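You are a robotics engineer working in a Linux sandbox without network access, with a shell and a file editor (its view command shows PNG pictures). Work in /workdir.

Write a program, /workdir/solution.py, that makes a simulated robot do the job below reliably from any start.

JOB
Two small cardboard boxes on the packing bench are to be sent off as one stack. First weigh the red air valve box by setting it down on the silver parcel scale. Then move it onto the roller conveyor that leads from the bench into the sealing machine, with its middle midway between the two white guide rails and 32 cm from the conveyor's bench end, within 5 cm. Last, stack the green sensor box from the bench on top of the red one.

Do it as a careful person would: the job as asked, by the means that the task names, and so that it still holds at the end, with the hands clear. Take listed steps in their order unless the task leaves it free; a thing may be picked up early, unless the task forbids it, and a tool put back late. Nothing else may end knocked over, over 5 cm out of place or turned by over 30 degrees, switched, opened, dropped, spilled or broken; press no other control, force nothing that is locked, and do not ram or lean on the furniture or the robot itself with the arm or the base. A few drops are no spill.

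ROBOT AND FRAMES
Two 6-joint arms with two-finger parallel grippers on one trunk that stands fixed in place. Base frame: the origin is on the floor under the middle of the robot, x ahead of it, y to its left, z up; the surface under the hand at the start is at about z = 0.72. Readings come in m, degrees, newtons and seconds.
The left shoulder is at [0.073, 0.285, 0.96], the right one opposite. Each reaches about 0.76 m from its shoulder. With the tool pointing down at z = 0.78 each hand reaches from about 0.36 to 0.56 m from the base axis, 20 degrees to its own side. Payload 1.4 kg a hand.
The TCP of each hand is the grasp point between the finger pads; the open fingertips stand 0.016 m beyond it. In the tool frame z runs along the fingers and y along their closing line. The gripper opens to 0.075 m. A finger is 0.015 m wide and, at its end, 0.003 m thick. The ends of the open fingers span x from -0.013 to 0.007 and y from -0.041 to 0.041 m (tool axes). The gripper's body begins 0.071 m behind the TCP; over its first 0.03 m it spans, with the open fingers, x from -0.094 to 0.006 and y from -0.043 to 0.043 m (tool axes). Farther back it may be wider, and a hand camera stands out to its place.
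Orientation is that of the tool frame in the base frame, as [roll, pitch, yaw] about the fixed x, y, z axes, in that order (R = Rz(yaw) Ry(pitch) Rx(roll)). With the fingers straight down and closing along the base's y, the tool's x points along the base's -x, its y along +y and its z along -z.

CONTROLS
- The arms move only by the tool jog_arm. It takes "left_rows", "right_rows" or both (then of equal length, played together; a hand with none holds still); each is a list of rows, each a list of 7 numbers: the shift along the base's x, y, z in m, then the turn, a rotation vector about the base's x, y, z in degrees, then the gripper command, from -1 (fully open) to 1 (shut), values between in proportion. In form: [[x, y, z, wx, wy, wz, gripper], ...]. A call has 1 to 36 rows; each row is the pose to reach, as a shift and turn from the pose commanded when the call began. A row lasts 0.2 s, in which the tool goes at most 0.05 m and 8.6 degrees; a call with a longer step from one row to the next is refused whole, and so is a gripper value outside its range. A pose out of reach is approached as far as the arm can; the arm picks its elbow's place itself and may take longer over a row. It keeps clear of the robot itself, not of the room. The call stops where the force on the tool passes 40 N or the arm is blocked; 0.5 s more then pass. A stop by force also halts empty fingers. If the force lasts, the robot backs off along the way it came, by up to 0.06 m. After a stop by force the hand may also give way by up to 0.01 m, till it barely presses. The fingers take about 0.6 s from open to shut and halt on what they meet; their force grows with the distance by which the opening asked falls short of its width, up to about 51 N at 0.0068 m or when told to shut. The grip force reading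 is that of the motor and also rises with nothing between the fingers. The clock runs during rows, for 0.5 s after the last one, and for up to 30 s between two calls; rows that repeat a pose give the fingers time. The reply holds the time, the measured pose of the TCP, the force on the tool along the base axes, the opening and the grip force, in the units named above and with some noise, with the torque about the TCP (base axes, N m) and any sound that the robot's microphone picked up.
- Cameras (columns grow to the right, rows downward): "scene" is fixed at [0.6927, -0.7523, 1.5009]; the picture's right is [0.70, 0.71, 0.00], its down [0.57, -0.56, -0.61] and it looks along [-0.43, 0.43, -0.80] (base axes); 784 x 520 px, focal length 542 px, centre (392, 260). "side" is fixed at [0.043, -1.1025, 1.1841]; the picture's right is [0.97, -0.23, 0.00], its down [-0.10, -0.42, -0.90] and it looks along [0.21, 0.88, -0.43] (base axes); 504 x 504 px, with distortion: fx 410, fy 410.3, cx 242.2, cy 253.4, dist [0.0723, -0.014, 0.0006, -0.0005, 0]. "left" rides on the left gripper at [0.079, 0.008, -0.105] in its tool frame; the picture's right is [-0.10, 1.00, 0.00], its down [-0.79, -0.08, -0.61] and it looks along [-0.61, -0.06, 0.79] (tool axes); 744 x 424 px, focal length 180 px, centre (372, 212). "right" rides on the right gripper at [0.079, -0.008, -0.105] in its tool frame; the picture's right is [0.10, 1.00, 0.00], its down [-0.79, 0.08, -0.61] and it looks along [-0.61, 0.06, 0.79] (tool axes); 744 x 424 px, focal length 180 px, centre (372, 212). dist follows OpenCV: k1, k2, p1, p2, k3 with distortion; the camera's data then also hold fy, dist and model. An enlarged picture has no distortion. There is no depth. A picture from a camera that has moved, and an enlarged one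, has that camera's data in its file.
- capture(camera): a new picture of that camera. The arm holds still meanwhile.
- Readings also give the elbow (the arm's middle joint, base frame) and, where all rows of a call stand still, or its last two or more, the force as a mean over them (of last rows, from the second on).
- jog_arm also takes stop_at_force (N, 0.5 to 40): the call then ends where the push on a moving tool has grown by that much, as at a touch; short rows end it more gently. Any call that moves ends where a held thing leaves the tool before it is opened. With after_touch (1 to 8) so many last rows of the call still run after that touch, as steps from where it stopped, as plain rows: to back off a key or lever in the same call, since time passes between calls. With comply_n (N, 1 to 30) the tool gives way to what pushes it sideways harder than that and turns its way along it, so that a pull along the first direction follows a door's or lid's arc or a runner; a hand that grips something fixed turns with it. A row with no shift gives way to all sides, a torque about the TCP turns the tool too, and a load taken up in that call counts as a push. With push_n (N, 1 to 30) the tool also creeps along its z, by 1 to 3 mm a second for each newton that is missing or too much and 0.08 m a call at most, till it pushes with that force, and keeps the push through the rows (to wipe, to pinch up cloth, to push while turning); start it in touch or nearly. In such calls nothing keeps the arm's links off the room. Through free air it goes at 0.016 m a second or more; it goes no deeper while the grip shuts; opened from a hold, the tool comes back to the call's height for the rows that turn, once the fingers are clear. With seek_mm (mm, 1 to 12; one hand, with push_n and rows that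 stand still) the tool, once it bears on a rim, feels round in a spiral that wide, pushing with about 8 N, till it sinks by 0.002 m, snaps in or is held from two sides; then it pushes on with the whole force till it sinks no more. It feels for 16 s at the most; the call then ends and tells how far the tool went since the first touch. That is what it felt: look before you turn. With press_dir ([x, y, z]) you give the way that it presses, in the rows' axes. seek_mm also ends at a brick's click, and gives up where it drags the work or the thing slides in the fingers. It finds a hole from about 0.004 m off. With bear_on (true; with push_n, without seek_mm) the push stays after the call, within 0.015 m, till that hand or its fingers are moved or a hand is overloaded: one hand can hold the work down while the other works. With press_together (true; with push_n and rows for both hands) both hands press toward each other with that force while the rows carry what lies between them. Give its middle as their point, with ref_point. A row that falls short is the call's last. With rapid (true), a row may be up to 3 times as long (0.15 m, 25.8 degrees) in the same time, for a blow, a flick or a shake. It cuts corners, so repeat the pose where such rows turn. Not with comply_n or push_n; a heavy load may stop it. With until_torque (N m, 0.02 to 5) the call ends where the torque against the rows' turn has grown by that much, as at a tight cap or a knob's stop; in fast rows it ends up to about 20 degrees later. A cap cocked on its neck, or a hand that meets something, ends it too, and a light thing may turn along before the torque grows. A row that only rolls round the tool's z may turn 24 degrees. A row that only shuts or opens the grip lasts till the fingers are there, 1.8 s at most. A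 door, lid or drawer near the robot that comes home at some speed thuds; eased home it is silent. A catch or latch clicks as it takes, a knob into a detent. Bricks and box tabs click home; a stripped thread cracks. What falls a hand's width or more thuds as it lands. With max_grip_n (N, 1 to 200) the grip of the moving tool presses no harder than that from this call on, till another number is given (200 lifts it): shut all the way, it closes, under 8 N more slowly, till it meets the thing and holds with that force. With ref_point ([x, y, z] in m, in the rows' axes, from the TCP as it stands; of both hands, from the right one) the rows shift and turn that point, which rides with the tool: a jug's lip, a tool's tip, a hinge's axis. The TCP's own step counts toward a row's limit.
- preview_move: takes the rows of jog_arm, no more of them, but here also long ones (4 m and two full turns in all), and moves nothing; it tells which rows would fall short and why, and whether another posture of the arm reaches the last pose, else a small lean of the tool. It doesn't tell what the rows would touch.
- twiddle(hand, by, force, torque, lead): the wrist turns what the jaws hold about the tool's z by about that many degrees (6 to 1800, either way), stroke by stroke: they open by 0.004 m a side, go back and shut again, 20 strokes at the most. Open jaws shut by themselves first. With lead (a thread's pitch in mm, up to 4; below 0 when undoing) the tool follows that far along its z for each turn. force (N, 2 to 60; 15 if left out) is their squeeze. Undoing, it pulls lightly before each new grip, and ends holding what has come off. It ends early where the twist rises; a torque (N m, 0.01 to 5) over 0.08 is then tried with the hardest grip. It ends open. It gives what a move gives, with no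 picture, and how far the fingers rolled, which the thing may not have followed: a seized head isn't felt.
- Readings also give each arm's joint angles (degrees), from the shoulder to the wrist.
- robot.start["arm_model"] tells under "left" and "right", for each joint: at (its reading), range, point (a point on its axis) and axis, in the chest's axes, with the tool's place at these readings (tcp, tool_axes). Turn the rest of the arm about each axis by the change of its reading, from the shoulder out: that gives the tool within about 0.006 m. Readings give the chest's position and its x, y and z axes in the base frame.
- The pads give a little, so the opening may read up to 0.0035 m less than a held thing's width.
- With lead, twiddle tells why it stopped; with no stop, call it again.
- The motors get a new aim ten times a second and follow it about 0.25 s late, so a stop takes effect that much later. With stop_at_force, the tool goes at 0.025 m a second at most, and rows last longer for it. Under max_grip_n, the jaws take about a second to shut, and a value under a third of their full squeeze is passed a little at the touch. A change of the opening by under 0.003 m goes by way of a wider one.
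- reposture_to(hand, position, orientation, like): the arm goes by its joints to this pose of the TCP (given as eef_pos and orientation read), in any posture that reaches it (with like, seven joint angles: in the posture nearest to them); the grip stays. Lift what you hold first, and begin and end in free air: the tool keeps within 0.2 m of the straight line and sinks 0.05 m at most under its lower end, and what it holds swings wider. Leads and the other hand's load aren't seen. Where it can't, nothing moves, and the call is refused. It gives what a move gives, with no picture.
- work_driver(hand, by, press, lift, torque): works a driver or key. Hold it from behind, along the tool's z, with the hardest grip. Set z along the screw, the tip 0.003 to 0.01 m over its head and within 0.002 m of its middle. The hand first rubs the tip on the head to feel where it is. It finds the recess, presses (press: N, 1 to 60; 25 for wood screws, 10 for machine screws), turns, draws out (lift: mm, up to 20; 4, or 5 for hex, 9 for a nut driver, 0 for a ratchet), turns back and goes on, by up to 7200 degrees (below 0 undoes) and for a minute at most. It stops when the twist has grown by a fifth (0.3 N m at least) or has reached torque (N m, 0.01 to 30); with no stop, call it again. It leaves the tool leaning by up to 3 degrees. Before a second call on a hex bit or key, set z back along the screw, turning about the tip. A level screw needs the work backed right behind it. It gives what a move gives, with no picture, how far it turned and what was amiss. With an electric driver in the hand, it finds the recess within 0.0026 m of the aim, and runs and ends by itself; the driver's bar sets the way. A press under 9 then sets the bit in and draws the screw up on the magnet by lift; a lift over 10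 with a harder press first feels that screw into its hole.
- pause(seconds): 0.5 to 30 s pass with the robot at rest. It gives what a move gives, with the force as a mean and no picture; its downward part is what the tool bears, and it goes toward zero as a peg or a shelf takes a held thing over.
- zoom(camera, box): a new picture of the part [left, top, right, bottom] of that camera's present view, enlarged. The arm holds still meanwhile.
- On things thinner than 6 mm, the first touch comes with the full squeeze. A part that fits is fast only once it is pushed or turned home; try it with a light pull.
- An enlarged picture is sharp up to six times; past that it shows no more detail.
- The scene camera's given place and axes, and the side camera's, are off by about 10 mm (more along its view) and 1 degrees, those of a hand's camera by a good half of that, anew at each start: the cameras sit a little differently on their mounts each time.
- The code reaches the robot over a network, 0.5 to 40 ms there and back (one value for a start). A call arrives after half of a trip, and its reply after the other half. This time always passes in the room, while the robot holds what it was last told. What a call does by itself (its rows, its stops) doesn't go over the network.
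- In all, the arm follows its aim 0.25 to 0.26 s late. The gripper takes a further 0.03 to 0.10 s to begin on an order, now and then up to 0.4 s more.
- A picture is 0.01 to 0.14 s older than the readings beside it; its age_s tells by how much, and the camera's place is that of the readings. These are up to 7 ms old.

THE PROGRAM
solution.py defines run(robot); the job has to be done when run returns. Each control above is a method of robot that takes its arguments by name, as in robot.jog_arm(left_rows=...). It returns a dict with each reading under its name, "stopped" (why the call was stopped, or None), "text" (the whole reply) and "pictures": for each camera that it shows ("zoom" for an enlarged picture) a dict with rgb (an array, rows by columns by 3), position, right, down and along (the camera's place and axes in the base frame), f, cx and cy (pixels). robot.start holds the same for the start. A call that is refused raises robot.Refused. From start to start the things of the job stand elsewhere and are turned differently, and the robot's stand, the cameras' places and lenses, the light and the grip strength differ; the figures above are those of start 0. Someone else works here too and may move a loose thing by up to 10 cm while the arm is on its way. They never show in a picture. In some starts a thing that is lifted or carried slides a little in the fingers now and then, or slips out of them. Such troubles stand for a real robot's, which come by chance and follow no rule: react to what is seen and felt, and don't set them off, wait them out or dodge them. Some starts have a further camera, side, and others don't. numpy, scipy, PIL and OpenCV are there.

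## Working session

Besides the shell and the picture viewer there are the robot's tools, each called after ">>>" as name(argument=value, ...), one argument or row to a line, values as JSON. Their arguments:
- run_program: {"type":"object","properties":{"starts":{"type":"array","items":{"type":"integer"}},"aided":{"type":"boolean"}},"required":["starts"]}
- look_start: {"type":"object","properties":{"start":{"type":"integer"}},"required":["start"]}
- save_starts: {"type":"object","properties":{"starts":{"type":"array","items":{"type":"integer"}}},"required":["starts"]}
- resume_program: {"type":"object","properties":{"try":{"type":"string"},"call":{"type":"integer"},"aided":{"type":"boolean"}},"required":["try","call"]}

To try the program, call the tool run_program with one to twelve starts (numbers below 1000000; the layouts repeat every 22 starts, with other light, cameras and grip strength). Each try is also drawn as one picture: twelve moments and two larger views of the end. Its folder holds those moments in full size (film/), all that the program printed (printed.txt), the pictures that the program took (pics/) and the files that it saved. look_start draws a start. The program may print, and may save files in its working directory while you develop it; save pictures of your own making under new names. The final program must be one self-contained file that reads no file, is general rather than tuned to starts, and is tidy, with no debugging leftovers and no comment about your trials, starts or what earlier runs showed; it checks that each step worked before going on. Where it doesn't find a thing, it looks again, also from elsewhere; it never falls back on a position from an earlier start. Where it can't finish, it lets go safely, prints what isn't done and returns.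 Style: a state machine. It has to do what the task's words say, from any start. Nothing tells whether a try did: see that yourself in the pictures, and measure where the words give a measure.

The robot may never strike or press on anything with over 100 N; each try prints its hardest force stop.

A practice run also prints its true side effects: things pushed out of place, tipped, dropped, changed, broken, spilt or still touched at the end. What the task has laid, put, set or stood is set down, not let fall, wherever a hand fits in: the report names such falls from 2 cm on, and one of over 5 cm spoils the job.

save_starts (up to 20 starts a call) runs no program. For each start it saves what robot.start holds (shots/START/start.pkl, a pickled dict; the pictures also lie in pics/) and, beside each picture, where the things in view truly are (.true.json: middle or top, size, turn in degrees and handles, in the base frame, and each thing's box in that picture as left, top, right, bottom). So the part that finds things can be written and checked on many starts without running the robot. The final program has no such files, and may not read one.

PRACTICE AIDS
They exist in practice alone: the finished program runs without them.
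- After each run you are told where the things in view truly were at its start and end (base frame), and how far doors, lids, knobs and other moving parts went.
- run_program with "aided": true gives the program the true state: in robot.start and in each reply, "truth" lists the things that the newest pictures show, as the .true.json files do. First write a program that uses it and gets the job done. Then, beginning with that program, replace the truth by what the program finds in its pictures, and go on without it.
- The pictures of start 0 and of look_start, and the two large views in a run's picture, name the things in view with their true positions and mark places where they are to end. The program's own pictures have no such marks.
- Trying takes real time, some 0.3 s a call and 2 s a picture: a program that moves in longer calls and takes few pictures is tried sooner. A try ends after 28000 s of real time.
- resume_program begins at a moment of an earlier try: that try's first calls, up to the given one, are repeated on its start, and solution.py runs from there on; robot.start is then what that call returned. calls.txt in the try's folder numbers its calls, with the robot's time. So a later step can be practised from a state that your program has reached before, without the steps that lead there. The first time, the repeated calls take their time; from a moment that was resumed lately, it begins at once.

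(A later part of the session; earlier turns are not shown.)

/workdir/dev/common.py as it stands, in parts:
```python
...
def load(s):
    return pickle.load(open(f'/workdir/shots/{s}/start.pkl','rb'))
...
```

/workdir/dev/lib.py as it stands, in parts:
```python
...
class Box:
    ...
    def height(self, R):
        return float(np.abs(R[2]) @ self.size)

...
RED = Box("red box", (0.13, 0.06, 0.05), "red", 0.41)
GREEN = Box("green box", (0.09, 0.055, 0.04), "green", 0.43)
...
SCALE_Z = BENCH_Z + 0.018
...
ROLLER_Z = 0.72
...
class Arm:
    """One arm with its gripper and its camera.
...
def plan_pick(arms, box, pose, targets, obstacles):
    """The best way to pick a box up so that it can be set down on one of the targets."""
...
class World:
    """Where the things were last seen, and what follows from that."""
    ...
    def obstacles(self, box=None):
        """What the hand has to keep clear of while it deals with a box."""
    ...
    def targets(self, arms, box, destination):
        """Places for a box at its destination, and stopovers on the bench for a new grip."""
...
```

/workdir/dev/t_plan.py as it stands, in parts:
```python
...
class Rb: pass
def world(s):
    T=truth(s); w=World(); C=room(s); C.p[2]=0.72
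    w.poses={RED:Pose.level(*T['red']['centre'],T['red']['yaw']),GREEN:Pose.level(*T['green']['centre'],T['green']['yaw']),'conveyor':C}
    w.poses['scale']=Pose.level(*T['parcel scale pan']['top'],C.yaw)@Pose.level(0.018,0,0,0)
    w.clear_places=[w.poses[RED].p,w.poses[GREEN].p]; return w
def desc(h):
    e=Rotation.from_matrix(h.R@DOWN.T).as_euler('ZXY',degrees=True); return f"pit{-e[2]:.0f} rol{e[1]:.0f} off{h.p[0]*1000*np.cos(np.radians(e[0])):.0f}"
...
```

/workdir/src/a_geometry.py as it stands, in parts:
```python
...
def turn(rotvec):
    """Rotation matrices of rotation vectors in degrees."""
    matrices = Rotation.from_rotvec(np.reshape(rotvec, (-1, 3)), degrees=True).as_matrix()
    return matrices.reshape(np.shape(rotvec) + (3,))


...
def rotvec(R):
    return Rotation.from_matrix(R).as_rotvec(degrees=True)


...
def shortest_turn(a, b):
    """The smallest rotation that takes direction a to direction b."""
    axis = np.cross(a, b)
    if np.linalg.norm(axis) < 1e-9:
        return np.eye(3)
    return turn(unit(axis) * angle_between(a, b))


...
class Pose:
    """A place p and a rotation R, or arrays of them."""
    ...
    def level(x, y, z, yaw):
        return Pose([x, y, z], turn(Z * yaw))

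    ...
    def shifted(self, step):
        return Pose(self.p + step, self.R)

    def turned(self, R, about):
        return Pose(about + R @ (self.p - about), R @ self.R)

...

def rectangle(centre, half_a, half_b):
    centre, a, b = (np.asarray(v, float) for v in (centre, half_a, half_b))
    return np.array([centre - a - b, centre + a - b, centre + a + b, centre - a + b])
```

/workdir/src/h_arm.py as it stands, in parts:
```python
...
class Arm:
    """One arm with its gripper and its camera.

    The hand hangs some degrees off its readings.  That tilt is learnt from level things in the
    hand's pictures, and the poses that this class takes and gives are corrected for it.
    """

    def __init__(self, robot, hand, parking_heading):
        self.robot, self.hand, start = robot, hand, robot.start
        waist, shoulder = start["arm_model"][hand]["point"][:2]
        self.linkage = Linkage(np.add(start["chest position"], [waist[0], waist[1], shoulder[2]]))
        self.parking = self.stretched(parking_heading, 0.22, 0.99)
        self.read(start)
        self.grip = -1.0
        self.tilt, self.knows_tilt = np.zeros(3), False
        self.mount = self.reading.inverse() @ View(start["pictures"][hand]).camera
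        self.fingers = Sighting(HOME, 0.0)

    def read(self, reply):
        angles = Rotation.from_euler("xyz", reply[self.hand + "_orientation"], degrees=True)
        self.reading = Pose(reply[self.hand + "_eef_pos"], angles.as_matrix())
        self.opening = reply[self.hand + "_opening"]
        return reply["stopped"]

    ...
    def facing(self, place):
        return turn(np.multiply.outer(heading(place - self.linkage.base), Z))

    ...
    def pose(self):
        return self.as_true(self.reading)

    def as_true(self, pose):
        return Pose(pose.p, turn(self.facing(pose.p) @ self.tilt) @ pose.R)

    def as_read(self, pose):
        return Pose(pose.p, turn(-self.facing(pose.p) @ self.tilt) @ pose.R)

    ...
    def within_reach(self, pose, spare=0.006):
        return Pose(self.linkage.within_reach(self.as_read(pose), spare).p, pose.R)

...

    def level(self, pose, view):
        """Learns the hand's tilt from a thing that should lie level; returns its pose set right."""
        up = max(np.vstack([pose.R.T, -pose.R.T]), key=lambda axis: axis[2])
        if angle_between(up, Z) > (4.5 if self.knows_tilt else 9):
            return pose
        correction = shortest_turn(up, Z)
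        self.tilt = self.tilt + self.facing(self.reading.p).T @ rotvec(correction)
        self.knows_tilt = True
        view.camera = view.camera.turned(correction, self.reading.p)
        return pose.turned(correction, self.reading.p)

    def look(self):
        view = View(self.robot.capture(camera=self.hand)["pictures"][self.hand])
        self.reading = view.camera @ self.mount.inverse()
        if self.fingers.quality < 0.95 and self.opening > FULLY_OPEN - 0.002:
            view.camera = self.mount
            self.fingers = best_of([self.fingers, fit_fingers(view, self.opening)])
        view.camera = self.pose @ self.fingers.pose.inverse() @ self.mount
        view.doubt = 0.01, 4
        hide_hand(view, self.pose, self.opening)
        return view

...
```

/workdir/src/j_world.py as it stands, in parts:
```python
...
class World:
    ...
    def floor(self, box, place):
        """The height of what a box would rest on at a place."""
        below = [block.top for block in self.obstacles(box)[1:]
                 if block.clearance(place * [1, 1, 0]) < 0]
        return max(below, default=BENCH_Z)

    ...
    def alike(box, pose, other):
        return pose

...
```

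```bash
cd /workdir; cat src/i_planning.py src/j_world.py
```

```text
# ------------------------------------------------------------------------------------ planning

@dataclass
class Block:
    """An obstacle: a rectangle, and all that lies under it."""
    frame: Pose
    half: tuple
    top: float
    headroom: float = 0.005

    def clearance(self, points):
        """How far to its side each point is; infinite for those that pass over it."""
        beyond = np.abs((points - self.frame.p) @ self.frame.R[:, :2]) - self.half
        aside = np.linalg.norm(np.maximum(beyond, 0), axis=-1) + np.minimum(beyond.max(axis=-1), 0)
        return np.where(points[..., 2] > self.top + self.headroom, np.inf, aside)


CROSSBEAM = Block(Pose.level(0.041, 0, 0, 0), (0.123, 0.437), 0.857, 0.015)     # carries the robot's arms


def wire(corners, spacing=0.02):
    """Points along a line through corners."""
    corners = np.array(corners, float)
    return np.concatenate([np.linspace(a, b, 2 + int(np.linalg.norm(b - a) / spacing))[1:]
                           for a, b in zip(corners, corners[1:])])


HALF_HAND = wire([[-0.094, 0, -0.06], [-0.09, 0.046, -0.047], [-0.03, 0.045, -0.018],
                  [-0.011, 0.041, 0.016], [0.006, 0.041, 0.016], [0.006, 0.05, -0.025],
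                  [0.006, 0.063, -0.055], [0.006, 0.045, -0.1], [0.095, 0.022, -0.105],
                  [0.095, 0.022, -0.14], [-0.044, 0.04, -0.166], [-0.094, 0.043, -0.1]], 0.025)
HAND = np.vstack([HALF_HAND, HALF_HAND * [1, -1, 1]])


def footprint(half):
    corners = rectangle(-half[2] * Z, half[0] * X, half[1] * Y)
    return wire([*corners, corners[0]])


def clearance(poses, points, obstacles):
    """The least distance from the obstacles of points that ride with each of the poses."""
    placed = poses.apply(points)
    return np.min([block.clearance(placed).min(axis=-1) for block in obstacles], axis=0)


def raised(tool, height):
    """The pose from which the fingers slide down on a box, between upright and along themselves."""
    way = Z - tool.R[..., 2] * [0.6, 0.6, 0]
    way = way - tool.R[..., 1] * np.sum(way * tool.R[..., 1], axis=-1, keepdims=True)
    return tool.shifted(height * way / way[..., 2:])


@dataclass
class Options:
    """Poses to choose from, and what each costs."""
    poses: Pose
    costs: np.ndarray

    @staticmethod
    def of(pairs):
        poses, costs = zip(*pairs)
        return Options(Pose.stack(poses), np.array(costs, float))

    def __add__(self, other):
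        return Options(Pose(np.concatenate([self.poses.p, other.poses.p]),
                            np.concatenate([self.poses.R, other.poses.R])),
                       np.concatenate([self.costs, other.costs]))

    def both_ways(self):
        return self + Options(self.poses @ HALF_TURN, self.costs)


def grasps(half, roll=0):
    """Tool poses across a box's width in its resting frame, the fingertips just off the ground."""
    options = []
    for pitch, offset in itertools.product(range(-20, 51, 10), (0.3, 0, -0.2, -0.4)):
        R = turn(X * roll) @ turn(-Y * pitch) @ DOWN
        z = max(0.009 - half[2] - (HAND @ R[2]).min(), half[2] - 0.026)
        cost = abs(pitch - 2) / 80 + (pitch > 40) * 0.3 + abs(offset) * 2 + abs(roll) / 12
        options.append((Pose([offset * half[0], 0, z], R), cost))
    return Options.of(options)


def effort(arm, tools, obstacles):
    """The cost of bringing the hand down to tool poses; infinite where that cannot be done."""
    spare = np.minimum(arm.spare(tools), arm.spare(raised(tools, 0.05)) + 0.003)
    costs = np.where(spare > 0.006, 30 * np.maximum(0.03 - spare, 0), np.inf)
    feasible = np.isfinite(costs)
    room = clearance(tools[feasible], HAND, obstacles)
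    costs[feasible] += np.where(room > -0.002, 150 * np.maximum(0.016 - room, 0), np.inf)
    return costs


def placing_costs(arm, holds, targets, obstacles):
    """For each target and each hold, the cost of setting the box down there."""
    return effort(arm, targets.poses[:, None] @ holds[None], obstacles) + targets.costs[:, None]


def onward_costs(arms, half, places, targets, obstacles):
    """For each place, the least cost of taking a box from there to a target in one go."""
    holds, best = grasps(half), np.inf
    for arm in arms:
        placing = placing_costs(arm, holds.poses, targets.both_ways(), obstacles).min(axis=0)
        for frames in (places, places @ HALF_TURN):
            picking = effort(arm, frames[:, None] @ holds.poses[None], obstacles)
            best = np.minimum(best, (picking + holds.costs + placing).min(axis=1))
    return best


@dataclass
class Pick:
    cost: float
    arm: Arm
    hold: Pose      # the tool's pose in the box's frame


def plan_pick(arms, box, pose, targets, obstacles):
    """The best way to pick a box up so that it can be set down on one of the targets."""
    frame, half = box.resting(pose)
    picks = []
    for arm in arms:
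        placing = placing_costs(arm, grasps(half).poses, targets.both_ways(), obstacles).min(axis=0)
        for side, roll in itertools.product((frame, frame @ HALF_TURN), range(-10, 11, 5)):
            holds = grasps(half, roll)
            tools = side @ holds.poses
            way = np.abs(arm.linkage.solve(tools)[0] - arm.linkage.solve(arm.reading)[0]).max(axis=-1)
            costs = effort(arm, tools, obstacles) + holds.costs + placing + np.minimum(way, 100) / 300
            picks.append(Pick(costs.min(), arm, pose.inverse() @ tools[costs.argmin()]))
    return min(picks, key=lambda pick: pick.cost)


# --------------------------------------------------------------------------- what is known so far

STOPOVER_COST = 2.0
GAP_AT_GOAL = ROLLERS[4] - ROLLER_PITCH / 2     # a box lies best across a gap between rollers


class World:
    """Where the things were last seen, and what follows from that."""

    def __init__(self):
        self.poses = dict.fromkeys((RED, GREEN, "scale", "conveyor"))
        self.clear_places = []      # places on the bench where a box has stood
        self.weighed = False

    @property
    def goal(self):
        return self.poses["conveyor"].apply(GOAL)

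    def block(self, box):
        frame, half = box.resting(self.poses[box])
        return Block(Pose.level(*frame.p, frame.yaw), half[:2], frame.p[2] + half[2])

    def obstacles(self, box=None):
        """What the hand has to keep clear of while it deals with a box."""
        blocks = [self.block(other) for other in (RED, GREEN)
                  if other is not box and self.poses[other] is not None]
        if self.poses["scale"] is not None:
            blocks.append(Block(self.poses["scale"], SCALE_HALF, SCALE_Z))
        if self.poses["conveyor"] is not None:
            blocks += [Block(self.poses["conveyor"] @ Pose.level(-0.285, side * 0.205, 0, 0),
                             (0.27, 0.03), ROLLER_Z + RAIL_HIGH) for side in (-1, 1)]
        return [CROSSBEAM] + blocks

    def floor(self, box, place):
        """The height of what a box would rest on at a place."""
        below = [block.top for block in self.obstacles(box)[1:]
                 if block.clearance(place * [1, 1, 0]) < 0]
        return max(below, default=BENCH_Z)

    def note_clear_place(self, box):
        pose = self.poses[box]
        on_bench = self.poses["conveyor"].inverse().apply(pose.p)[0] > 0 and self.floor(box, pose.p) == BENCH_Z
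        if on_bench and all(flat_distance(pose.p, place) > 0.06 for place in self.clear_places):
            self.clear_places.append(pose.p)

    @staticmethod
    def alike(box, pose, other):
        return pose

    def is_upright(self, box):
        return self.poses[box].lean < 25

    def rests_on(self, box, centre, within):
        pose = self.poses[box]
        return (pose.lean < 8 and flat_distance(pose.p, centre) < within
                and abs(pose.p[2] - box.half[2] - centre[2]) < 0.013)

    def red_on_scale(self):
        return self.rests_on(RED, self.poses["scale"].apply(PAN), 0.035)

    def red_on_goal(self):
        return self.rests_on(RED, self.goal, 0.036)

    def green_on_red(self, within=0.016):
        return self.rests_on(GREEN, self.poses[RED].apply(RED.half[2] * Z), within)

    def on_scale(self):
        pan = self.poses["scale"].apply(PAN) + RED.half[2] * Z
        shifts = [np.zeros(3)] + [0.015 * turn(Z * angle) @ X for angle in range(0, 360, 60)]
        return Options.of((Pose.level(*(pan + shift), yaw), 40 * np.linalg.norm(shift))
                          for shift in shifts for yaw in range(0, 180, 15))

    def on_conveyor(self):
        conveyor = self.poses["conveyor"]
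        middle = Pose.level(*conveyor.p[:2], ROLLER_Z + RED.half[2], conveyor.yaw)
        return Options.of((middle @ Pose.level(GAP_AT_GOAL, y, 0, yaw), 45 * abs(y) + abs(yaw) / 50)
                          for y in np.linspace(-0.025, 0.025, 11) for yaw in range(-30, 31, 10))

    def on_red(self):
        red = self.poses[RED]
        middle = Pose.level(*(red.p + (RED.half[2] + GREEN.half[2]) * Z), red.yaw)
        return Options.of((middle @ Pose.level(0, y, 0, yaw), 200 * abs(y) + abs(yaw) / 12)
                          for y in (-0.005, 0, 0.005) for yaw in range(-30, 31, 10))

    def is_free(self, box, half, places):
        """At which of these poses a box lies on the bench with room around it."""
        outline = footprint(half)
        inside = self.poses["conveyor"].inverse().apply(places.apply(outline))[..., 0].min(axis=-1)
        return (inside > 0.01) & (clearance(places, outline, self.obstacles(box)) > 0.012)

    def on_bench(self, box, half):
        steps = np.array([[x, y, 0] for x, y in itertools.product((-0.05, -0.025, 0, 0.025, 0.05), repeat=2)
                          if abs(x) + abs(y) < 0.06])
        spots = Options.of((Pose.level(*(place + step)[:2], BENCH_Z + half[2], yaw), 4 * np.abs(step).sum())
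                           for place in self.clear_places for step in steps for yaw in range(0, 180, 15))
        free = self.is_free(box, half, spots.poses)
        return Options(spots.poses[free], spots.costs[free])

    def targets(self, arms, box, destination):
        """Places for a box at its destination, and stopovers on the bench for a new grip."""
        spots, obstacles = self.on_bench(box, box.half), self.obstacles(box)
        if destination == "bench":
            return spots
        final = {"scale": self.on_scale, "conveyor": self.on_conveyor, RED: self.on_red}[destination]()
        if destination == "scale":
            onward = onward_costs(arms, box.half, final.poses, self.on_conveyor(), obstacles)
            final.costs += np.minimum(onward, onward.min(initial=1) + STOPOVER_COST) / 2
        onward = onward_costs(arms, box.half, spots.poses, final, obstacles)
        return final + Options(spots.poses, spots.costs + STOPOVER_COST + np.minimum(onward, 20))
```

```bash
cd /workdir; cat src/k_job.py; cat dev/debug.py; cat dev/build.sh; cat dev/t_plan.py; cat dev/common.py
```

```text
# ------------------------------------------------------------------------------- state machine

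WORK_AREA, WORK_RADIUS = np.array([0.35, -0.15, BENCH_Z]), 0.62
SURE, LIKELY = 0.68, 0.42       # qualities of a sighting
GRIP_FORCE, GUARD_FORCE = 30, 22
HOVER, CLOSE = 0.095, 0.045     # heights of the hand above a grasp
MAX_STEPS = 120


def name_of(thing):
    return getattr(thing, "name", thing)


class Job:
    """Each state is a method that does one step, checks it, and returns the next state."""

    def __init__(self, robot):
        self.robot, self.world = robot, World()
        self.arms = [Arm(robot, "right", 0), Arm(robot, "left", 30)]
        self.box = self.destination = None
        self.hold = None        # the planned pose of the tool in the box's frame
        self.held = None        # while the box is in the hand, its pose in the tool's frame
        self.conveyor_checked = False
        self.bias = np.zeros(3)     # by which the scene camera misplaces things
        self.visits = Counter()

    def run(self):
        state = self.search
        for _ in range(MAX_STEPS):
            self.visits[state.__name__] += 1
            try:
                state = state()
            except (Blocked, self.robot.Refused) as trouble:
                print(f"{state.__name__}: {trouble}")
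                state = self.recover
            if state is None:
                return
        self.give_up()

    # States

    def search(self):
        """Looks for whatever is missing, from more and more places."""
        world = self.world
        best = {thing: NOT_SEEN for thing, pose in world.poses.items() if pose is None}
        for camera, view in self.viewpoints():
            for thing in best:
                if world.poses[thing] is None:
                    bench = best["scale"].pose if "scale" in best else world.poses["scale"]
                    best[thing] = best_of([best[thing], self.find(thing, camera, view, bench)])
                    if best[thing].quality > (LIKELY if thing == "conveyor" else SURE):
                        world.poses[thing] = best[thing].pose
            if all(pose is not None for pose in world.poses.values()):
                break
        for thing, sighting in best.items():
            if sighting.quality < LIKELY:
                print(f"The {name_of(thing)} is nowhere to be seen.")
                return self.give_up
            world.poses[thing] = sighting.pose
        return self.choose if self.conveyor_checked else self.check_conveyor

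    def check_conveyor(self):
        """Measures the conveyor with a hand camera, which sees both rails."""
        world, rough, best = self.world, self.world.poses["conveyor"], NOT_SEEN
        for along, length in ((-0.15, 0.2), (-0.05, 0.1), (-0.25, 0.28)):
            spot = rough.apply(along * X)
            arm = self.use(min(self.arms, key=lambda arm: flat_distance(arm.linkage.base, spot)))
            away = flat_distance(arm.linkage.base, spot) - length
            self.travel(arm.stretched(heading(spot - arm.linkage.base), np.clip(away, 0.24, 0.4), 0.96))
            view = arm.look()
            sighting = refine_conveyor(view, rough)
            if sighting.quality > max(best.quality, 0.55):
                pose = arm.level(sighting.pose, view)
                pose = pose.turned(turn(Z * np.clip(wrap(rough.yaw - pose.yaw), -4, 4)), arm.reading.p)
                best = Sighting(Pose.level(*pose.p[:2], ROLLER_Z, pose.yaw), sighting.quality)
            if best.quality > SURE:
                break
        if best is not NOT_SEEN:
            world.poses["conveyor"] = best.pose
            shift = (best.pose.p - rough.p) * [1, 1, 0]
            for thing in (RED, GREEN, "scale") if np.linalg.norm(shift) < 0.045 else ():
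                world.poses[thing] = world.poses[thing].shifted(shift)
        elif self.visits["check_conveyor"] == 1:
            world.poses["conveyor"] = None
            return self.search
        self.conveyor_checked = True
        return self.choose

    def choose(self):
        """Decides which box is to go where next."""
        world = self.world
        for box in (RED, GREEN):
            world.note_clear_place(box)
        if not world.weighed:
            self.box, self.destination = RED, "scale"
        elif world.red_on_goal() and world.green_on_red():
            return self.finish
        elif world.red_on_goal():
            self.box, self.destination = GREEN, RED
        elif flat_distance(world.poses[GREEN].p, world.goal) < 0.1:
            self.box, self.destination = GREEN, "bench"
        else:
            self.box, self.destination = RED, "conveyor"
        return self.approach

    def approach(self):
        """Brings a hand above the box, until the box is seen where the plan expects it."""
        world, box = self.world, self.box
        targets = world.targets(self.arms, box, self.destination)
        pick = plan_pick(self.arms, box, world.poses[box], targets, world.obstacles(box))
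        if pick.cost > 4.5:
            return self.draw_nearer
        self.hold, expected = pick.hold, world.poses[box]
        arm = self.use(pick.arm)
        self.travel(arm.within_reach(raised(expected @ self.hold, HOVER)))
        if not self.sight(box, arm.look()):
            return self.lose(box)
        world.poses[box] = world.alike(box, world.poses[box], expected)
        return self.grasp if world.poses[box].is_near(expected, 0.02, 12) else self.choose

    def grasp(self):
        """Lowers the open fingers around the box, shuts them, and lifts it."""
        world, box, arm = self.world, self.box, self.arm
        for height, step in ((CLOSE, 0.02), (0.0, 0.008)):
            expected = world.poses[box]
            arm.move(arm.within_reach(raised(expected @ self.hold, height), 0.001), step)
            seen = self.sight(box, arm.look())
            if not seen or not world.poses[box].is_near(expected, 0.015, 10):
                self.withdraw()
                return self.choose if self.sight(box, arm.look()) else self.lose(box)
        arm.set_grip(1, max_grip_n=GRIP_FORCE)
        if not self.is_gripping():
            print(f"The fingers missed the {box.name}.")
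            arm.set_grip(-1)
            self.withdraw()
            return self.choose
        self.held = arm.pose.inverse() @ world.poses[box]
        self.held.p[1] = 0
        self.withdraw()
        self.sight_held(arm.look())
        return self.carry

    def carry(self):
        """Takes the box to its place, with a look at that place from beside it."""
        world, arm = self.world, self.arm
        target, support = self.pick_target()
        if target is None:
            return self.give_up
        if support in ("scale", RED):
            self.travel(self.lookout(target))
            view = arm.look()
            self.sight_held(view)
            if not self.sight(support, view):
                world.poses[support] = None
                return self.search
        return self.set_down

    def set_down(self):
        """Lowers the box onto its place and lets go."""
        world, box, arm = self.world, self.box, self.arm
        for attempt in range(3):
            target, support = self.pick_target()
            if target is None:
                return self.give_up
            above = arm.within_reach((target @ self.held.inverse()).shifted(0.045 * Z))
            if arm.pose.is_near(above, 0.02, 10) and attempt:
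                break
            self.travel(above)
            view = arm.look()
            self.sight_held(view)
            self.confirm(support, view)
        tool = target @ self.held.inverse()
        arm.move(arm.within_reach(tool.shifted(0.015 * Z), 0.001), 0.012)
        arm.follow([tool.shifted(-0.003 * Z)], 0.004)
        world.poses[box], self.held = target, None
        arm.set_grip(-1)
        self.withdraw()
        return self.check_placing

    def check_placing(self):
        """Sees where the box has come to rest; on the scale it is left time to be weighed."""
        world, box, arm = self.world, self.box, self.arm
        arm.wait(2.0 if self.destination == "scale" else 0.5)
        view = arm.look()
        if not self.sight(box, view):
            return self.lose(box)
        if self.destination == "scale" and world.red_on_scale():
            print("The red box is weighed.")
            world.weighed = True
        return self.choose

    def draw_nearer(self):
        print("out of reach")
        return self.give_up

    def recover(self):
        """After a stopped move: backs off, and finds out whether the box is still in the hand."""
        if self.visits["recover"] > 8:
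            return self.give_up
        if self.held is not None and not self.is_gripping():
            print(f"The {self.box.name} has left the hand.")
            self.world.poses[self.box], self.held = None, None
        if self.held is None:
            self.arm.set_grip(-1)
        self.withdraw()
        if any(pose is None for pose in self.world.poses.values()):
            return self.search
        return self.choose if self.held is None else self.carry

    def finish(self):
        """Takes the hands away and makes sure that the stack still stands."""
        world, arm = self.world, self.arm
        if not (self.sight(GREEN, view := arm.look()) and self.sight(RED, view)):
            print("cannot verify")
        self.park(arm)
        print("Done: the red box is weighed and lies on the conveyor, with the green box on top.")
        return None

    def give_up(self):
        print("give up")
        return None

    def lose(self, box):
        self.world.poses[box] = None
        return self.search

    # Looking

    def viewpoints(self):
        """Views from the fixed cameras, again with the arms out of their way, then from the hands."""
        fixed = [camera for camera in ("scene", "side") if camera in self.robot.start["pictures"]]
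        for again in (False, True):
            for camera in fixed:
                yield camera, View(self.robot.capture(camera=camera)["pictures"][camera])
            yield self.arm.hand, self.hand_view()
            if not again and self.held is None:
                for arm in self.arms:
                    self.park(arm)
        for arm in self.arms if self.held is None else [self.arm]:
            for direction in (0, -45, -85, 35) if arm.hand == "right" else (0, -40, 35):
                self.use(arm)
                self.travel(arm.stretched(direction if direction > -80 else -75, 0.3, 0.96))
                yield arm.hand, self.hand_view()

    def hand_view(self):
        view = self.arm.look()
        if self.held is not None:
            view.hide((self.arm.pose @ self.held).apply(self.box.corners))
        return view

    def find(self, thing, camera, view, bench):
        """The best sighting of a thing anywhere in a view, checked enlarged if it is doubtful."""
        if thing == "conveyor":
            return NOT_SEEN if bench is None else find_conveyor(view, WORK_AREA - 0.1 * Y, 0.55, bench.p)
        sighting = self.find_near(thing, view, WORK_AREA, WORK_RADIUS)
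        if 0.2 < sighting.quality <= SURE:
            middle = view.project(sighting.pose.p)
            half = (0.17 if thing == "scale" else 0.11) * view.f / view.depth(sighting.pose.p)
            box = np.clip([middle - half, middle + half], 0, view.size).astype(int).ravel().tolist()
            zoom = View(self.robot.zoom(camera=camera, box=box)["pictures"]["zoom"], like=view)
            sighting = self.find_near(thing, zoom, sighting.pose.p, 0.05)
        return sighting

    def find_near(self, thing, view, near, within):
        if thing == "scale":
            return find_scale(view, near, within)
        finder = BoxFinder(thing, view)
        floor = self.world.floor(thing, near) if within < 0.3 else BENCH_Z
        upright = finder.search(floor, near, within)
        if upright.quality > SURE:
            return upright
        tumbled = finder.search(floor, near, within, RESTING_TURNS[1:])
        return tumbled if tumbled.quality > upright.quality + 0.1 else upright

    def sight(self, thing, view):
        """Finds a thing again in a hand's view, at or near its last place; tells whether it did."""
        world, last = self.world, self.world.poses[thing]
        if thing is RED and self.held is None and world.green_on_red(0.05):
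            view.hide(world.poses[GREEN].apply(GREEN.corners))
        sighting = refine_scale(view, last) if thing == "scale" else BoxFinder(thing, view).refine(last)
        if sighting.quality < SURE:
            sighting = best_of([sighting, self.find_near(thing, view, last.p, 0.16)])
        if sighting.quality > LIKELY:
            world.poses[thing] = self.arm.level(sighting.pose, view)
        return sighting.quality > LIKELY

    def sight_held(self, view):
        """Finds the box between the fingers, and hides it from what else is sought in the view."""
        if not self.is_gripping():
            raise Blocked("the hand is empty")
        tool = self.arm.pose
        sighting = BoxFinder(self.box, view).in_hand(tool, tool @ self.held)
        if sighting.quality > 0.35:
            self.held = tool.inverse() @ sighting.pose
        view.hide((tool @ self.held).apply(self.box.corners))

    def confirm(self, support, view):
        """From above a support, where the held box hides much of it, refines its pose."""
        world = self.world
        if support == "bench":
            return
        last = world.poses[support]
        if support == "conveyor":
            sighting = refine_conveyor(view, last)
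        else:
            sighting = refine_scale(view, last) if support == "scale" else BoxFinder(RED, view).refine(last)
        self.last_confirm = sighting

    def is_gripping(self):
        return 0.035 < self.arm.opening < 0.068

    # Moving

    def use(self, arm):
        """Makes an arm the working one, with the other out of its way."""
        for other in self.arms:
            if other is not arm:
                self.park(other)
        self.arm = arm
        return arm

    def park(self, arm):
        if not arm.pose.is_near(arm.parking, 0.03, 15):
            self.travel(arm.parking, arm)

    def outline(self):
        """Points of the hand and of what it holds, in the tool's frame."""
        if self.held is None:
            return HAND
        return np.vstack([HAND, self.held.apply(footprint(self.box.half))])

    def travel(self, end, arm=None):
        """Swings the hand to a pose, as high above the known things as it takes."""
        arm = arm or self.arm
        start, obstacles = arm.pose, self.world.obstacles(self.box if self.held else None)
        for lift in np.arange(0, 0.17, 0.02):
            height = min(start.p[2], end.p[2]) + lift
            first, last = (arm.within_reach(pose.shifted(max(height - pose.p[2], 0) * Z))
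                           for pose in (start, end))
            path = arm.sweep(first, last)
            if clearance(Pose.stack(path), self.outline() - 0.015 * start.R[2], obstacles).min() > 0.015:
                break
        arm.follow([first, *path, end], 0.03 if self.held else 0.04)

    def withdraw(self):
        """Lifts the hand clear of the box, or the box clear of what it lay on."""
        arm, tool = self.arm, self.arm.pose
        if self.held is None:
            path = [raised(tool, CLOSE), raised(tool, HOVER)]
        else:
            path = [tool.shifted(0.03 * Z), tool.shifted(0.07 * Z)]
        arm.follow([arm.within_reach(pose, 0.001) for pose in path], 0.015)

    def pick_target(self):
        """The best place for the box as it is held now, and what that place is on."""
        world, box = self.world, self.box
        targets = world.targets(self.arms, box, self.destination).both_ways()
        costs = placing_costs(self.arm, Pose.stack([self.held.inverse()]), targets, world.obstacles(box))[:, 0]
        tools = targets.poses @ self.held.inverse()
        way = np.abs(self.arm.linkage.solve(tools)[0] - self.arm.linkage.solve(self.arm.reading)[0])
        costs += np.minimum(way.max(axis=-1), 100) / 300 + np.minimum(np.linalg.norm(tools.p - self.arm.reading.p, axis=1), 0.1)
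        if not np.isfinite(costs.min()):
            return None, None
        target = targets.poses[costs.argmin()]
        return target, "bench" if abs(target.p[2] - box.half[2] - BENCH_Z) < 1e-6 else self.destination

    def lookout(self, target):
        """A pose from which the place for the held box shows beside that box."""
        arm, tool = self.arm, target @ self.held.inverse()
        aside = 0.15 if self.destination == "scale" else 0.11
        options = [arm.within_reach(tool.shifted(0.075 * Z + side * aside * target.R[:, 1]))
                   for side in (-1, 1)]
        return min(options, key=lambda pose: flat_distance(pose.p, arm.reading.p) + (
            clearance(Pose.stack([pose]), self.outline(), self.world.obstacles(self.box))[0] < 0.02
            or arm.spare(pose) < 0))


def run(robot):
    Job(robot).run()


# ---- development only
import pickle, time
np.set_printoptions(precision=1, suppress=True, linewidth=200)
class Spy:
    def __init__(self, robot): self.r=robot; self.start=robot.start; self.Refused=robot.Refused; self.n=0; self.truth={}; self.note(robot.start); self.log=[]
    def note(self, reply):
        T=reply.get('truth') or []
        for t in (T['things'] if isinstance(T,dict) else T):
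            if t['name']=='parts pack': self.truth[RED if max(t['size'])>0.11 else GREEN]=(np.array(t['centre']),t['yaw'],t['tilt'])
            if t['name']=='parcel scale pan': self.truth['scale']=(np.array(t['top']),t['yaw']-90,0)
            if t['name']=='infeed conveyor': self.truth['conveyor']=(np.array(t['top']),t['yaw']-90,0)
        self.last=reply
    def __getattr__(self, name):
        def call(**kw):
            r=getattr(self.r,name)(**kw); self.n+=1; self.note(r)
            if name=='jog_arm':
                h='left' if 'left_rows' in kw else 'right'
                D(f"    #{self.n} jog {h[0]} {len(kw[h+'_rows'])} p",np.array(r[h+'_eef_pos'])*1000,'F',np.array(r[h+'_wrist_force']),'o',round(r[h+'_opening']*1000,1),r[h+'_grip_force'],r['stopped'] or '',[k+':'+str(v)[:150] for k,v in r.items() if k not in self.start and k!='truth'] or '')
            return r
        return call
LINES=[]
def D(*a): LINES.append(' '.join(map(str,a)))
def run(robot):
    spy=Spy(robot); job=Job(spy); views=[]
    def report(thing):
        P=job.world.poses.get(thing)
        if P is None: return 'none'
        p=P.apply({'scale':PAN,'conveyor':GOAL}.get(thing,np.zeros(3))); t=spy.truth.get(thing)
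        return f"{name_of(thing)[:5]} {p*1000} y{P.yaw:.0f} l{P.lean:.0f}"+(f" err{(p-t[0])*1000} {wrap(P.yaw-t[1],180):.1f} tl{t[2]}" if t else '')
    def wrapm(cls,name,after):
        f=getattr(cls,name)
        def g(self,*a,**k):
            r=f(self,*a,**k); after(self,a,r); return r
        g.__name__=name; setattr(cls,name,g)
    wrapm(Arm,'look',lambda s,a,v:(views.append(dict(n=spy.n,rgb=v.rgb.clip(0,255).astype(np.uint8),cam=(v.camera.p,v.camera.R),tool=(s.pose.p,s.pose.R),opening=s.opening)),D(f"    #{spy.n} look {len(views)-1} {s.hand[0]} fq{s.fingers.quality:.2f}")))
    Q=[]
    wrapm(BoxFinder,'refine',lambda s,a,r:Q.append(r.quality))
    wrapm(Job,'sight',lambda s,a,r:(D('   sight',r,report(a[0]),'q',np.array([Q[0],max(Q)])*100 if Q else '','tilt',s.arm.tilt),Q.clear()))
    wrapm(Job,'sight_held',lambda s,a,r:(D('   held',s.held.p*1000,rotvec(s.held.R@(DOWN if s.held.R[0,0]<0 else DOWN@HALF_TURN.R).T),'q',np.array([Q[0],max(Q)])*100),Q.clear()))
    wrapm(Job,'find',lambda s,a,r:(D('   find',name_of(a[0]),a[1],round(r.quality,2)),Q.clear()))
    wrapm(Job,'confirm',lambda s,a,r:(a[0]!='bench' and D('   confirm',name_of(a[0]),round(s.last_confirm.quality,2),(s.last_confirm.pose.p-s.world.poses[a[0]].p)*1000,round(s.last_confirm.pose.lean,1)),Q.clear()))
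    wrapm(Job,'pick_target',lambda s,a,r:r[0] is not None and D('   target',r[0].p*1000,round(r[0].yaw),name_of(r[1])))
    for name in STATES:
        if hasattr(Job,name): wrapm(Job,name,lambda s,a,r,name=name:D(f"{name} -> {getattr(r,'__name__',r)}",*([report(t) for t in s.world.poses] if name in('search','check_conveyor','finish') else []),f"hold {s.hold.p*1000} {Rotation.from_matrix(s.hold.R@DOWN.T).as_euler('ZXY',degrees=True)}" if name=='approach' and s.hold else ''))
    try: job.run()
    finally:
        open('debug.txt','w').write('\n'.join(LINES)+'\n'); pickle.dump(views,open('views.pkl','wb'))
STATES='search check_conveyor choose approach grasp carry set_down check_placing draw_nearer set_upright recover finish give_up'.split()
cd /workdir; cat src/[a-y]_*.py > dev/lib.py
if [ "$1" = final ]; then cp dev/lib.py solution.py; elif [ "$1" = debug ]; then cat dev/lib.py dev/debug.py > solution.py; fi
import sys,time; sys.path.insert(0,'dev')
from calib import *
np.set_printoptions(precision=3,suppress=True,linewidth=200)
class Rb: pass
def world(s):
    T=truth(s); w=World(); C=room(s); C.p[2]=0.72
    w.poses={RED:Pose.level(*T['red']['centre'],T['red']['yaw']),GREEN:Pose.level(*T['green']['centre'],T['green']['yaw']),'conveyor':C}
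    w.poses['scale']=Pose.level(*T['parcel scale pan']['top'],C.yaw)@Pose.level(0.018,0,0,0)
    w.clear_places=[w.poses[RED].p,w.poses[GREEN].p]; return w
def desc(h):
    e=Rotation.from_matrix(h.R@DOWN.T).as_euler('ZXY',degrees=True); return f"pit{-e[2]:.0f} rol{e[1]:.0f} off{h.p[0]*1000*np.cos(np.radians(e[0])):.0f}"
if __name__=='__main__':
  for s in range(22):
    r=Rb(); r.start=load(s); arms=[Arm(r,'right',0),Arm(r,'left',30)]; w=world(s); out=[]; t=time.time()
    for a in arms: a.tilt=np.array([float(sys.argv[1]),float(sys.argv[2]),0])
    for box,dest in ((RED,'scale'),(RED,'conveyor'),(GREEN,RED)):
        for k in range(3):
            T=w.targets(arms,box,dest); ob=w.obstacles(box); p=plan_pick(arms,box,w.poses[box],T,ob)
            if p.cost>15: out.append('NONE'); break
            TT=T.both_ways(); c=placing_costs(p.arm,Pose.stack([p.hold]),TT,ob)[:,0]; j=c.argmin(); P=TT.poses[j]
            w.poses[box]=P; p.arm.reading=P@p.hold
            done={'scale':w.red_on_scale,'conveyor':w.red_on_goal,RED:w.green_on_red}[dest]()
            extra=''
            if dest=='conveyor' and done: q=w.poses['conveyor'].inverse()@P; extra=f" y{q.p[1]*1000:.0f} yaw{wrap(q.yaw,180):.0f}"
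            out.append(f"{p.arm.hand[0]} {p.cost:.1f} {desc(p.hold)}{extra}"+('' if done else f' STOP{P.p[:2]}'))
            if done: break
    print(s,' | '.join(out),round(time.time()-t,1))
import pickle, json, glob, numpy as np, cv2
from scipy.spatial.transform import Rotation as Rot
def load(s):
    return pickle.load(open(f'/workdir/shots/{s}/start.pkl','rb'))
_T={}
def truth(s):
    L=s%22
    if L in _T: return _T[L]
    th={}
    for k in range(L,1000,22):
        for f in glob.glob(f'/workdir/shots/{k}/pics/*.true.json'):
            for t in json.load(open(f))['things']:
                n=t['name']
                if n=='parts pack': n='red' if t['size'][0]>0.11 else 'green'
                th[n]=t
    _T[L]=th
    return th
```

```bash
cd /workdir; sh dev/build.sh; cat > dev/t_p4.py <<'E'
import sys; sys.path.insert(0,'dev')
from t_plan import *
r=Rb(); r.start=load(4); arms=[Arm(r,'right',0),Arm(r,'left',30)]
w=World(); w.poses={RED:Pose.level(.4054,-.2977,.7434,93),GREEN:Pose.level(.5331,-.2842,.7321,168),'scale':Pose.level(.4102,-.5091,.7338,0),'conveyor':Pose.level(.0164+.32,-.5481,.72,0)}
w.clear_places=[w.poses[RED].p,w.poses[GREEN].p]
for z in (0,0.004):
    w.poses[RED].p[2]+=z; w.poses['scale'].p[2]+=z*1.5
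    T=w.targets(arms,RED,'scale'); ob=w.obstacles(RED); p=plan_pick(arms,RED,w.poses[RED],T,ob); print(p.cost,desc(p.hold))
E
python dev/t_p4.py; ls runs/007_start4; cat runs/007_start4/printed.txt
```

```text
22.291525539343223 pit-0 rol0 off0
0.30402553934322274 pit-0 rol0 off0
calls.txt
debug.txt
film
film.png
pics
printed.txt
solution.py
views.pkl
out of reach
give up
```

```bash
cd /workdir; python - <<'E'
import re
p='src/h_arm.py'; s=open(p).read()
s=s.replace('''    The hand hangs some degrees off its readings.  That tilt is learnt from level things in the
    hand's pictures, and the poses that this class takes and gives are corrected for it.
''','''    The hand hangs a little off its readings.  Its tilt and its sag are learnt from things at rest
    in its pictures, and the poses that this class takes and gives are corrected for them.
''')
s=s.replace("self.tilt, self.knows_tilt = np.zeros(3), False","self.tilt, self.knows_tilt, self.sag = np.zeros(3), False, 0.0")
s=s.replace("return Pose(pose.p, turn(self.facing(pose.p) @ self.tilt) @ pose.R)","return Pose(pose.p - self.sag * Z, turn(self.facing(pose.p) @ self.tilt) @ pose.R)")
s=s.replace("return Pose(pose.p, turn(-self.facing(pose.p) @ self.tilt) @ pose.R)","return Pose(pose.p + self.sag * Z, turn(-self.facing(pose.p) @ self.tilt) @ pose.R)")
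s=s.replace("return Pose(self.linkage.within_reach(self.as_read(pose), spare).p, pose.R)","return self.as_true(self.linkage.within_reach(self.as_read(pose), spare))")
a=s.index("    def level(self"); b=s.index("    def look(self")
s=s[:a]+'''    def learn(self, seen, height, view):
        """Learns from a thing that should lie level at a height; returns its pose set right."""
        correction, pivot = levelling(seen), self.pose.p
        if np.linalg.norm(rotvec(correction)) > (4.5 if self.knows_tilt else 9):
            return seen
        self.tilt, self.knows_tilt = self.tilt + self.facing(pivot).T @ rotvec(correction), True
        seen = seen.turned(correction, pivot)
        excess = seen.p[2] - height if abs(self.sag + seen.p[2] - height) < 0.016 else 0.0
        self.sag += excess
        view.camera = view.camera.turned(correction, pivot).shifted(-excess * Z)
        return seen.shifted(-excess * Z)

'''+s[b:]
open(p,'w').write(s)

p='src/a_geometry.py'; s=open(p).read()
s=s.replace('''def rectangle(''','''def levelling(pose):
    """The smallest rotation that stands one of a pose's axes upright."""
    return shortest_turn(max(np.vstack([pose.R.T, -pose.R.T]), key=lambda axis: axis[2]), Z)


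def rectangle(''')
open(p,'w').write(s)

p='src/j_world.py'; s=open(p).read()
a=s.index("    @staticmethod\n    def alike"); b=s.index("    def is_upright")
s=s[:a]+s[b:]
s=s.replace('''    def note_clear_place(''','''    def settled(self, thing, pose):
        """A pose laid level, at the height that the thing has when it rests there."""
        R = levelling(pose) @ pose.R
        if isinstance(thing, Box):
            return Pose([*pose.p[:2], self.floor(thing, pose.p) + thing.height(R) / 2], R)
        return Pose([*pose.p[:2], SCALE_Z if thing == "scale" else ROLLER_Z], R)

    def note_clear_place(''')
open(p,'w').write(s)

p='src/k_job.py'; s=open(p).read()
s=s.replace("                        world.poses[thing] = best[thing].pose\n","                        world.poses[thing] = world.settled(thing, best[thing].pose)\n")
s=s.replace("            world.poses[thing] = sighting.pose\n        return self.choose","            world.poses[thing] = world.settled(thing, sighting.pose)\n        return self.choose")
s=s.replace("pose = arm.level(sighting.pose, view)","pose = arm.learn(sighting.pose, ROLLER_Z, view)")
s=s.replace("        world.poses[box] = world.alike(box, world.poses[box], expected)\n","")
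s=s.replace("world.poses[thing] = self.arm.level(sighting.pose, view)","world.poses[thing] = self.arm.learn(sighting.pose, world.settled(thing, sighting.pose).p[2], view)")
open(p,'w').write(s)
p='dev/debug.py'; s=open(p).read()
s=s.replace("'tilt',s.arm.tilt)","'tilt',s.arm.tilt,'sag',round(s.arm.sag*1000,1))")
open(p,'w').write(s)
E
sh dev/build.sh debug; python -c "import solution"
```

```text
(no output)
```

>>> run_program(
  starts=[4],
  aided=true,
)

```text
start 4: the program ran to its end; ended at 83 s after 68 calls; force stops 0; side effects: none; picture: runs/008_start4/film.png
truly, at the start (base frame, m): parts pack middle [0.417, -0.289, 0.747], turned 93.0 degrees; parcel scale pan top [0.423, -0.5, 0.74], turned 90.0 degrees; infeed conveyor top [0.025, -0.536, 0.72], turned 90.0 degrees; parts pack middle [0.548, -0.278, 0.742], turned 168.0 degrees; measuring jug middle [0.45, 0.18, 0.794], turned 70.0 degrees; parcel scale middle [0.441, -0.5, 0.731], turned 90.0 degrees; second infeed roller middle [0.247, -0.568, 0.698], turned to 0.0 degrees (shut 0.0, open 360.0); third infeed roller middle [0.185, -0.568, 0.698], turned to 0.0 degrees (shut 0.0, open 360.0); first infeed roller middle [0.308, -0.568, 0.698], turned to 0.0 degrees (shut 0.0, open 360.0); fourth infeed roller middle [0.124, -0.568, 0.698], turned to 0.0 degrees (shut 0.0, open 360.0); parcel scale tare button middle [0.527, -0.445, 0.741], slid to -0.0 (shut 0.0, open 0.002); fifth infeed roller middle [0.062, -0.568, 0.698], turned to 0.0 degrees (shut 0.0, open 360.0)
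truly, at the end (base frame, m): parts pack middle [0.045, -0.535, 0.745], turned -2.0 degrees; parcel scale pan top [0.423, -0.5, 0.74], turned 90.0 degrees; infeed conveyor top [0.025, -0.536, 0.72], turned 90.0 degrees; parts pack middle [0.548, -0.278, 0.742], turned 168.0 degrees; pen pot middle [0.43, 0.59, 0.771], turned 90.0 degrees; fifth infeed roller middle [0.062, -0.568, 0.698], turned to -0.0 degrees (shut 0.0, open 360.0); sixth infeed roller middle [0.001, -0.568, 0.698], turned to -0.0 degrees (shut 0.0, open 360.0); fourth infeed roller middle [0.124, -0.568, 0.698], turned to 0.0 degrees (shut 0.0, open 360.0); seventh infeed roller middle [-0.061, -0.568, 0.698], turned to 0.0 degrees (shut 0.0, open 360.0); measuring jug middle [0.45, 0.18, 0.794], turned 70.0 degrees; spray bottle trigger middle [0.595, 0.558, 0.947], turned to -0.0 degrees (shut 0.0, open 20.0); third infeed roller middle [0.185, -0.568, 0.698], turned to 0.0 degrees (shut 0.0, open 360.0); eighth infeed roller middle [-0.122, -0.568, 0.698], turned to 0.0 degrees (shut 0.0, open 360.0); second infeed roller middle [0.247, -0.568, 0.698], turned to 0.0 degrees (shut 0.0, open 360.0); flap kicker middle [-0.362, -0.528, 1.141], turned to -0.0 degrees (shut 0.0, open 92.0); ninth infeed roller middle [-0.183, -0.568, 0.698], turned to 0.0 degrees (shut 0.0, open 360.0)
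truly, parts that move: second infeed roller turns from 0 (shut) to 360 (open) degrees: 0 at the start, 0 to 0 on the way, 0 at the end; third infeed roller turns from 0 (shut) to 360 (open) degrees: 0 at the start, 0 to 0 on the way, 0 at the end; first infeed roller turns from 0 (shut) to 360 (open) degrees: 0 at the start, 0 to 0 on the way, 0 at the end; fourth infeed roller turns from 0 (shut) to 360 (open) degrees: 0 at the start, 0 to 0 on the way, 0 at the end; parcel scale tare button slides from 0 (shut) to 2 (open) mm: -0 at the start, -0 to -0 on the way, -0 at the end; fifth infeed roller turns from 0 (shut) to 360 (open) degrees: 0 at the start, 0 to 0 on the way, -0 at the end; spray bottle trigger turns from 0 (shut) to 20 (open) degrees: -0 at the start, -0 to -0 on the way, -0 at the end; sixth infeed roller turns from 0 (shut) to 360 (open) degrees: 0 at the start, 0 to 0 on the way, -0 at the end
The red box is weighed.
approach: row 3 steps farther than a row can; nothing moved
approach: row 3 steps farther than a row can; nothing moved
approach: row 3 steps farther than a row can; nothing moved
recover: the arm fell short
recover: the arm fell short
recover: the arm fell short
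recover: the arm fell short
recover: the arm fell short
recover: the arm fell short
give up
```

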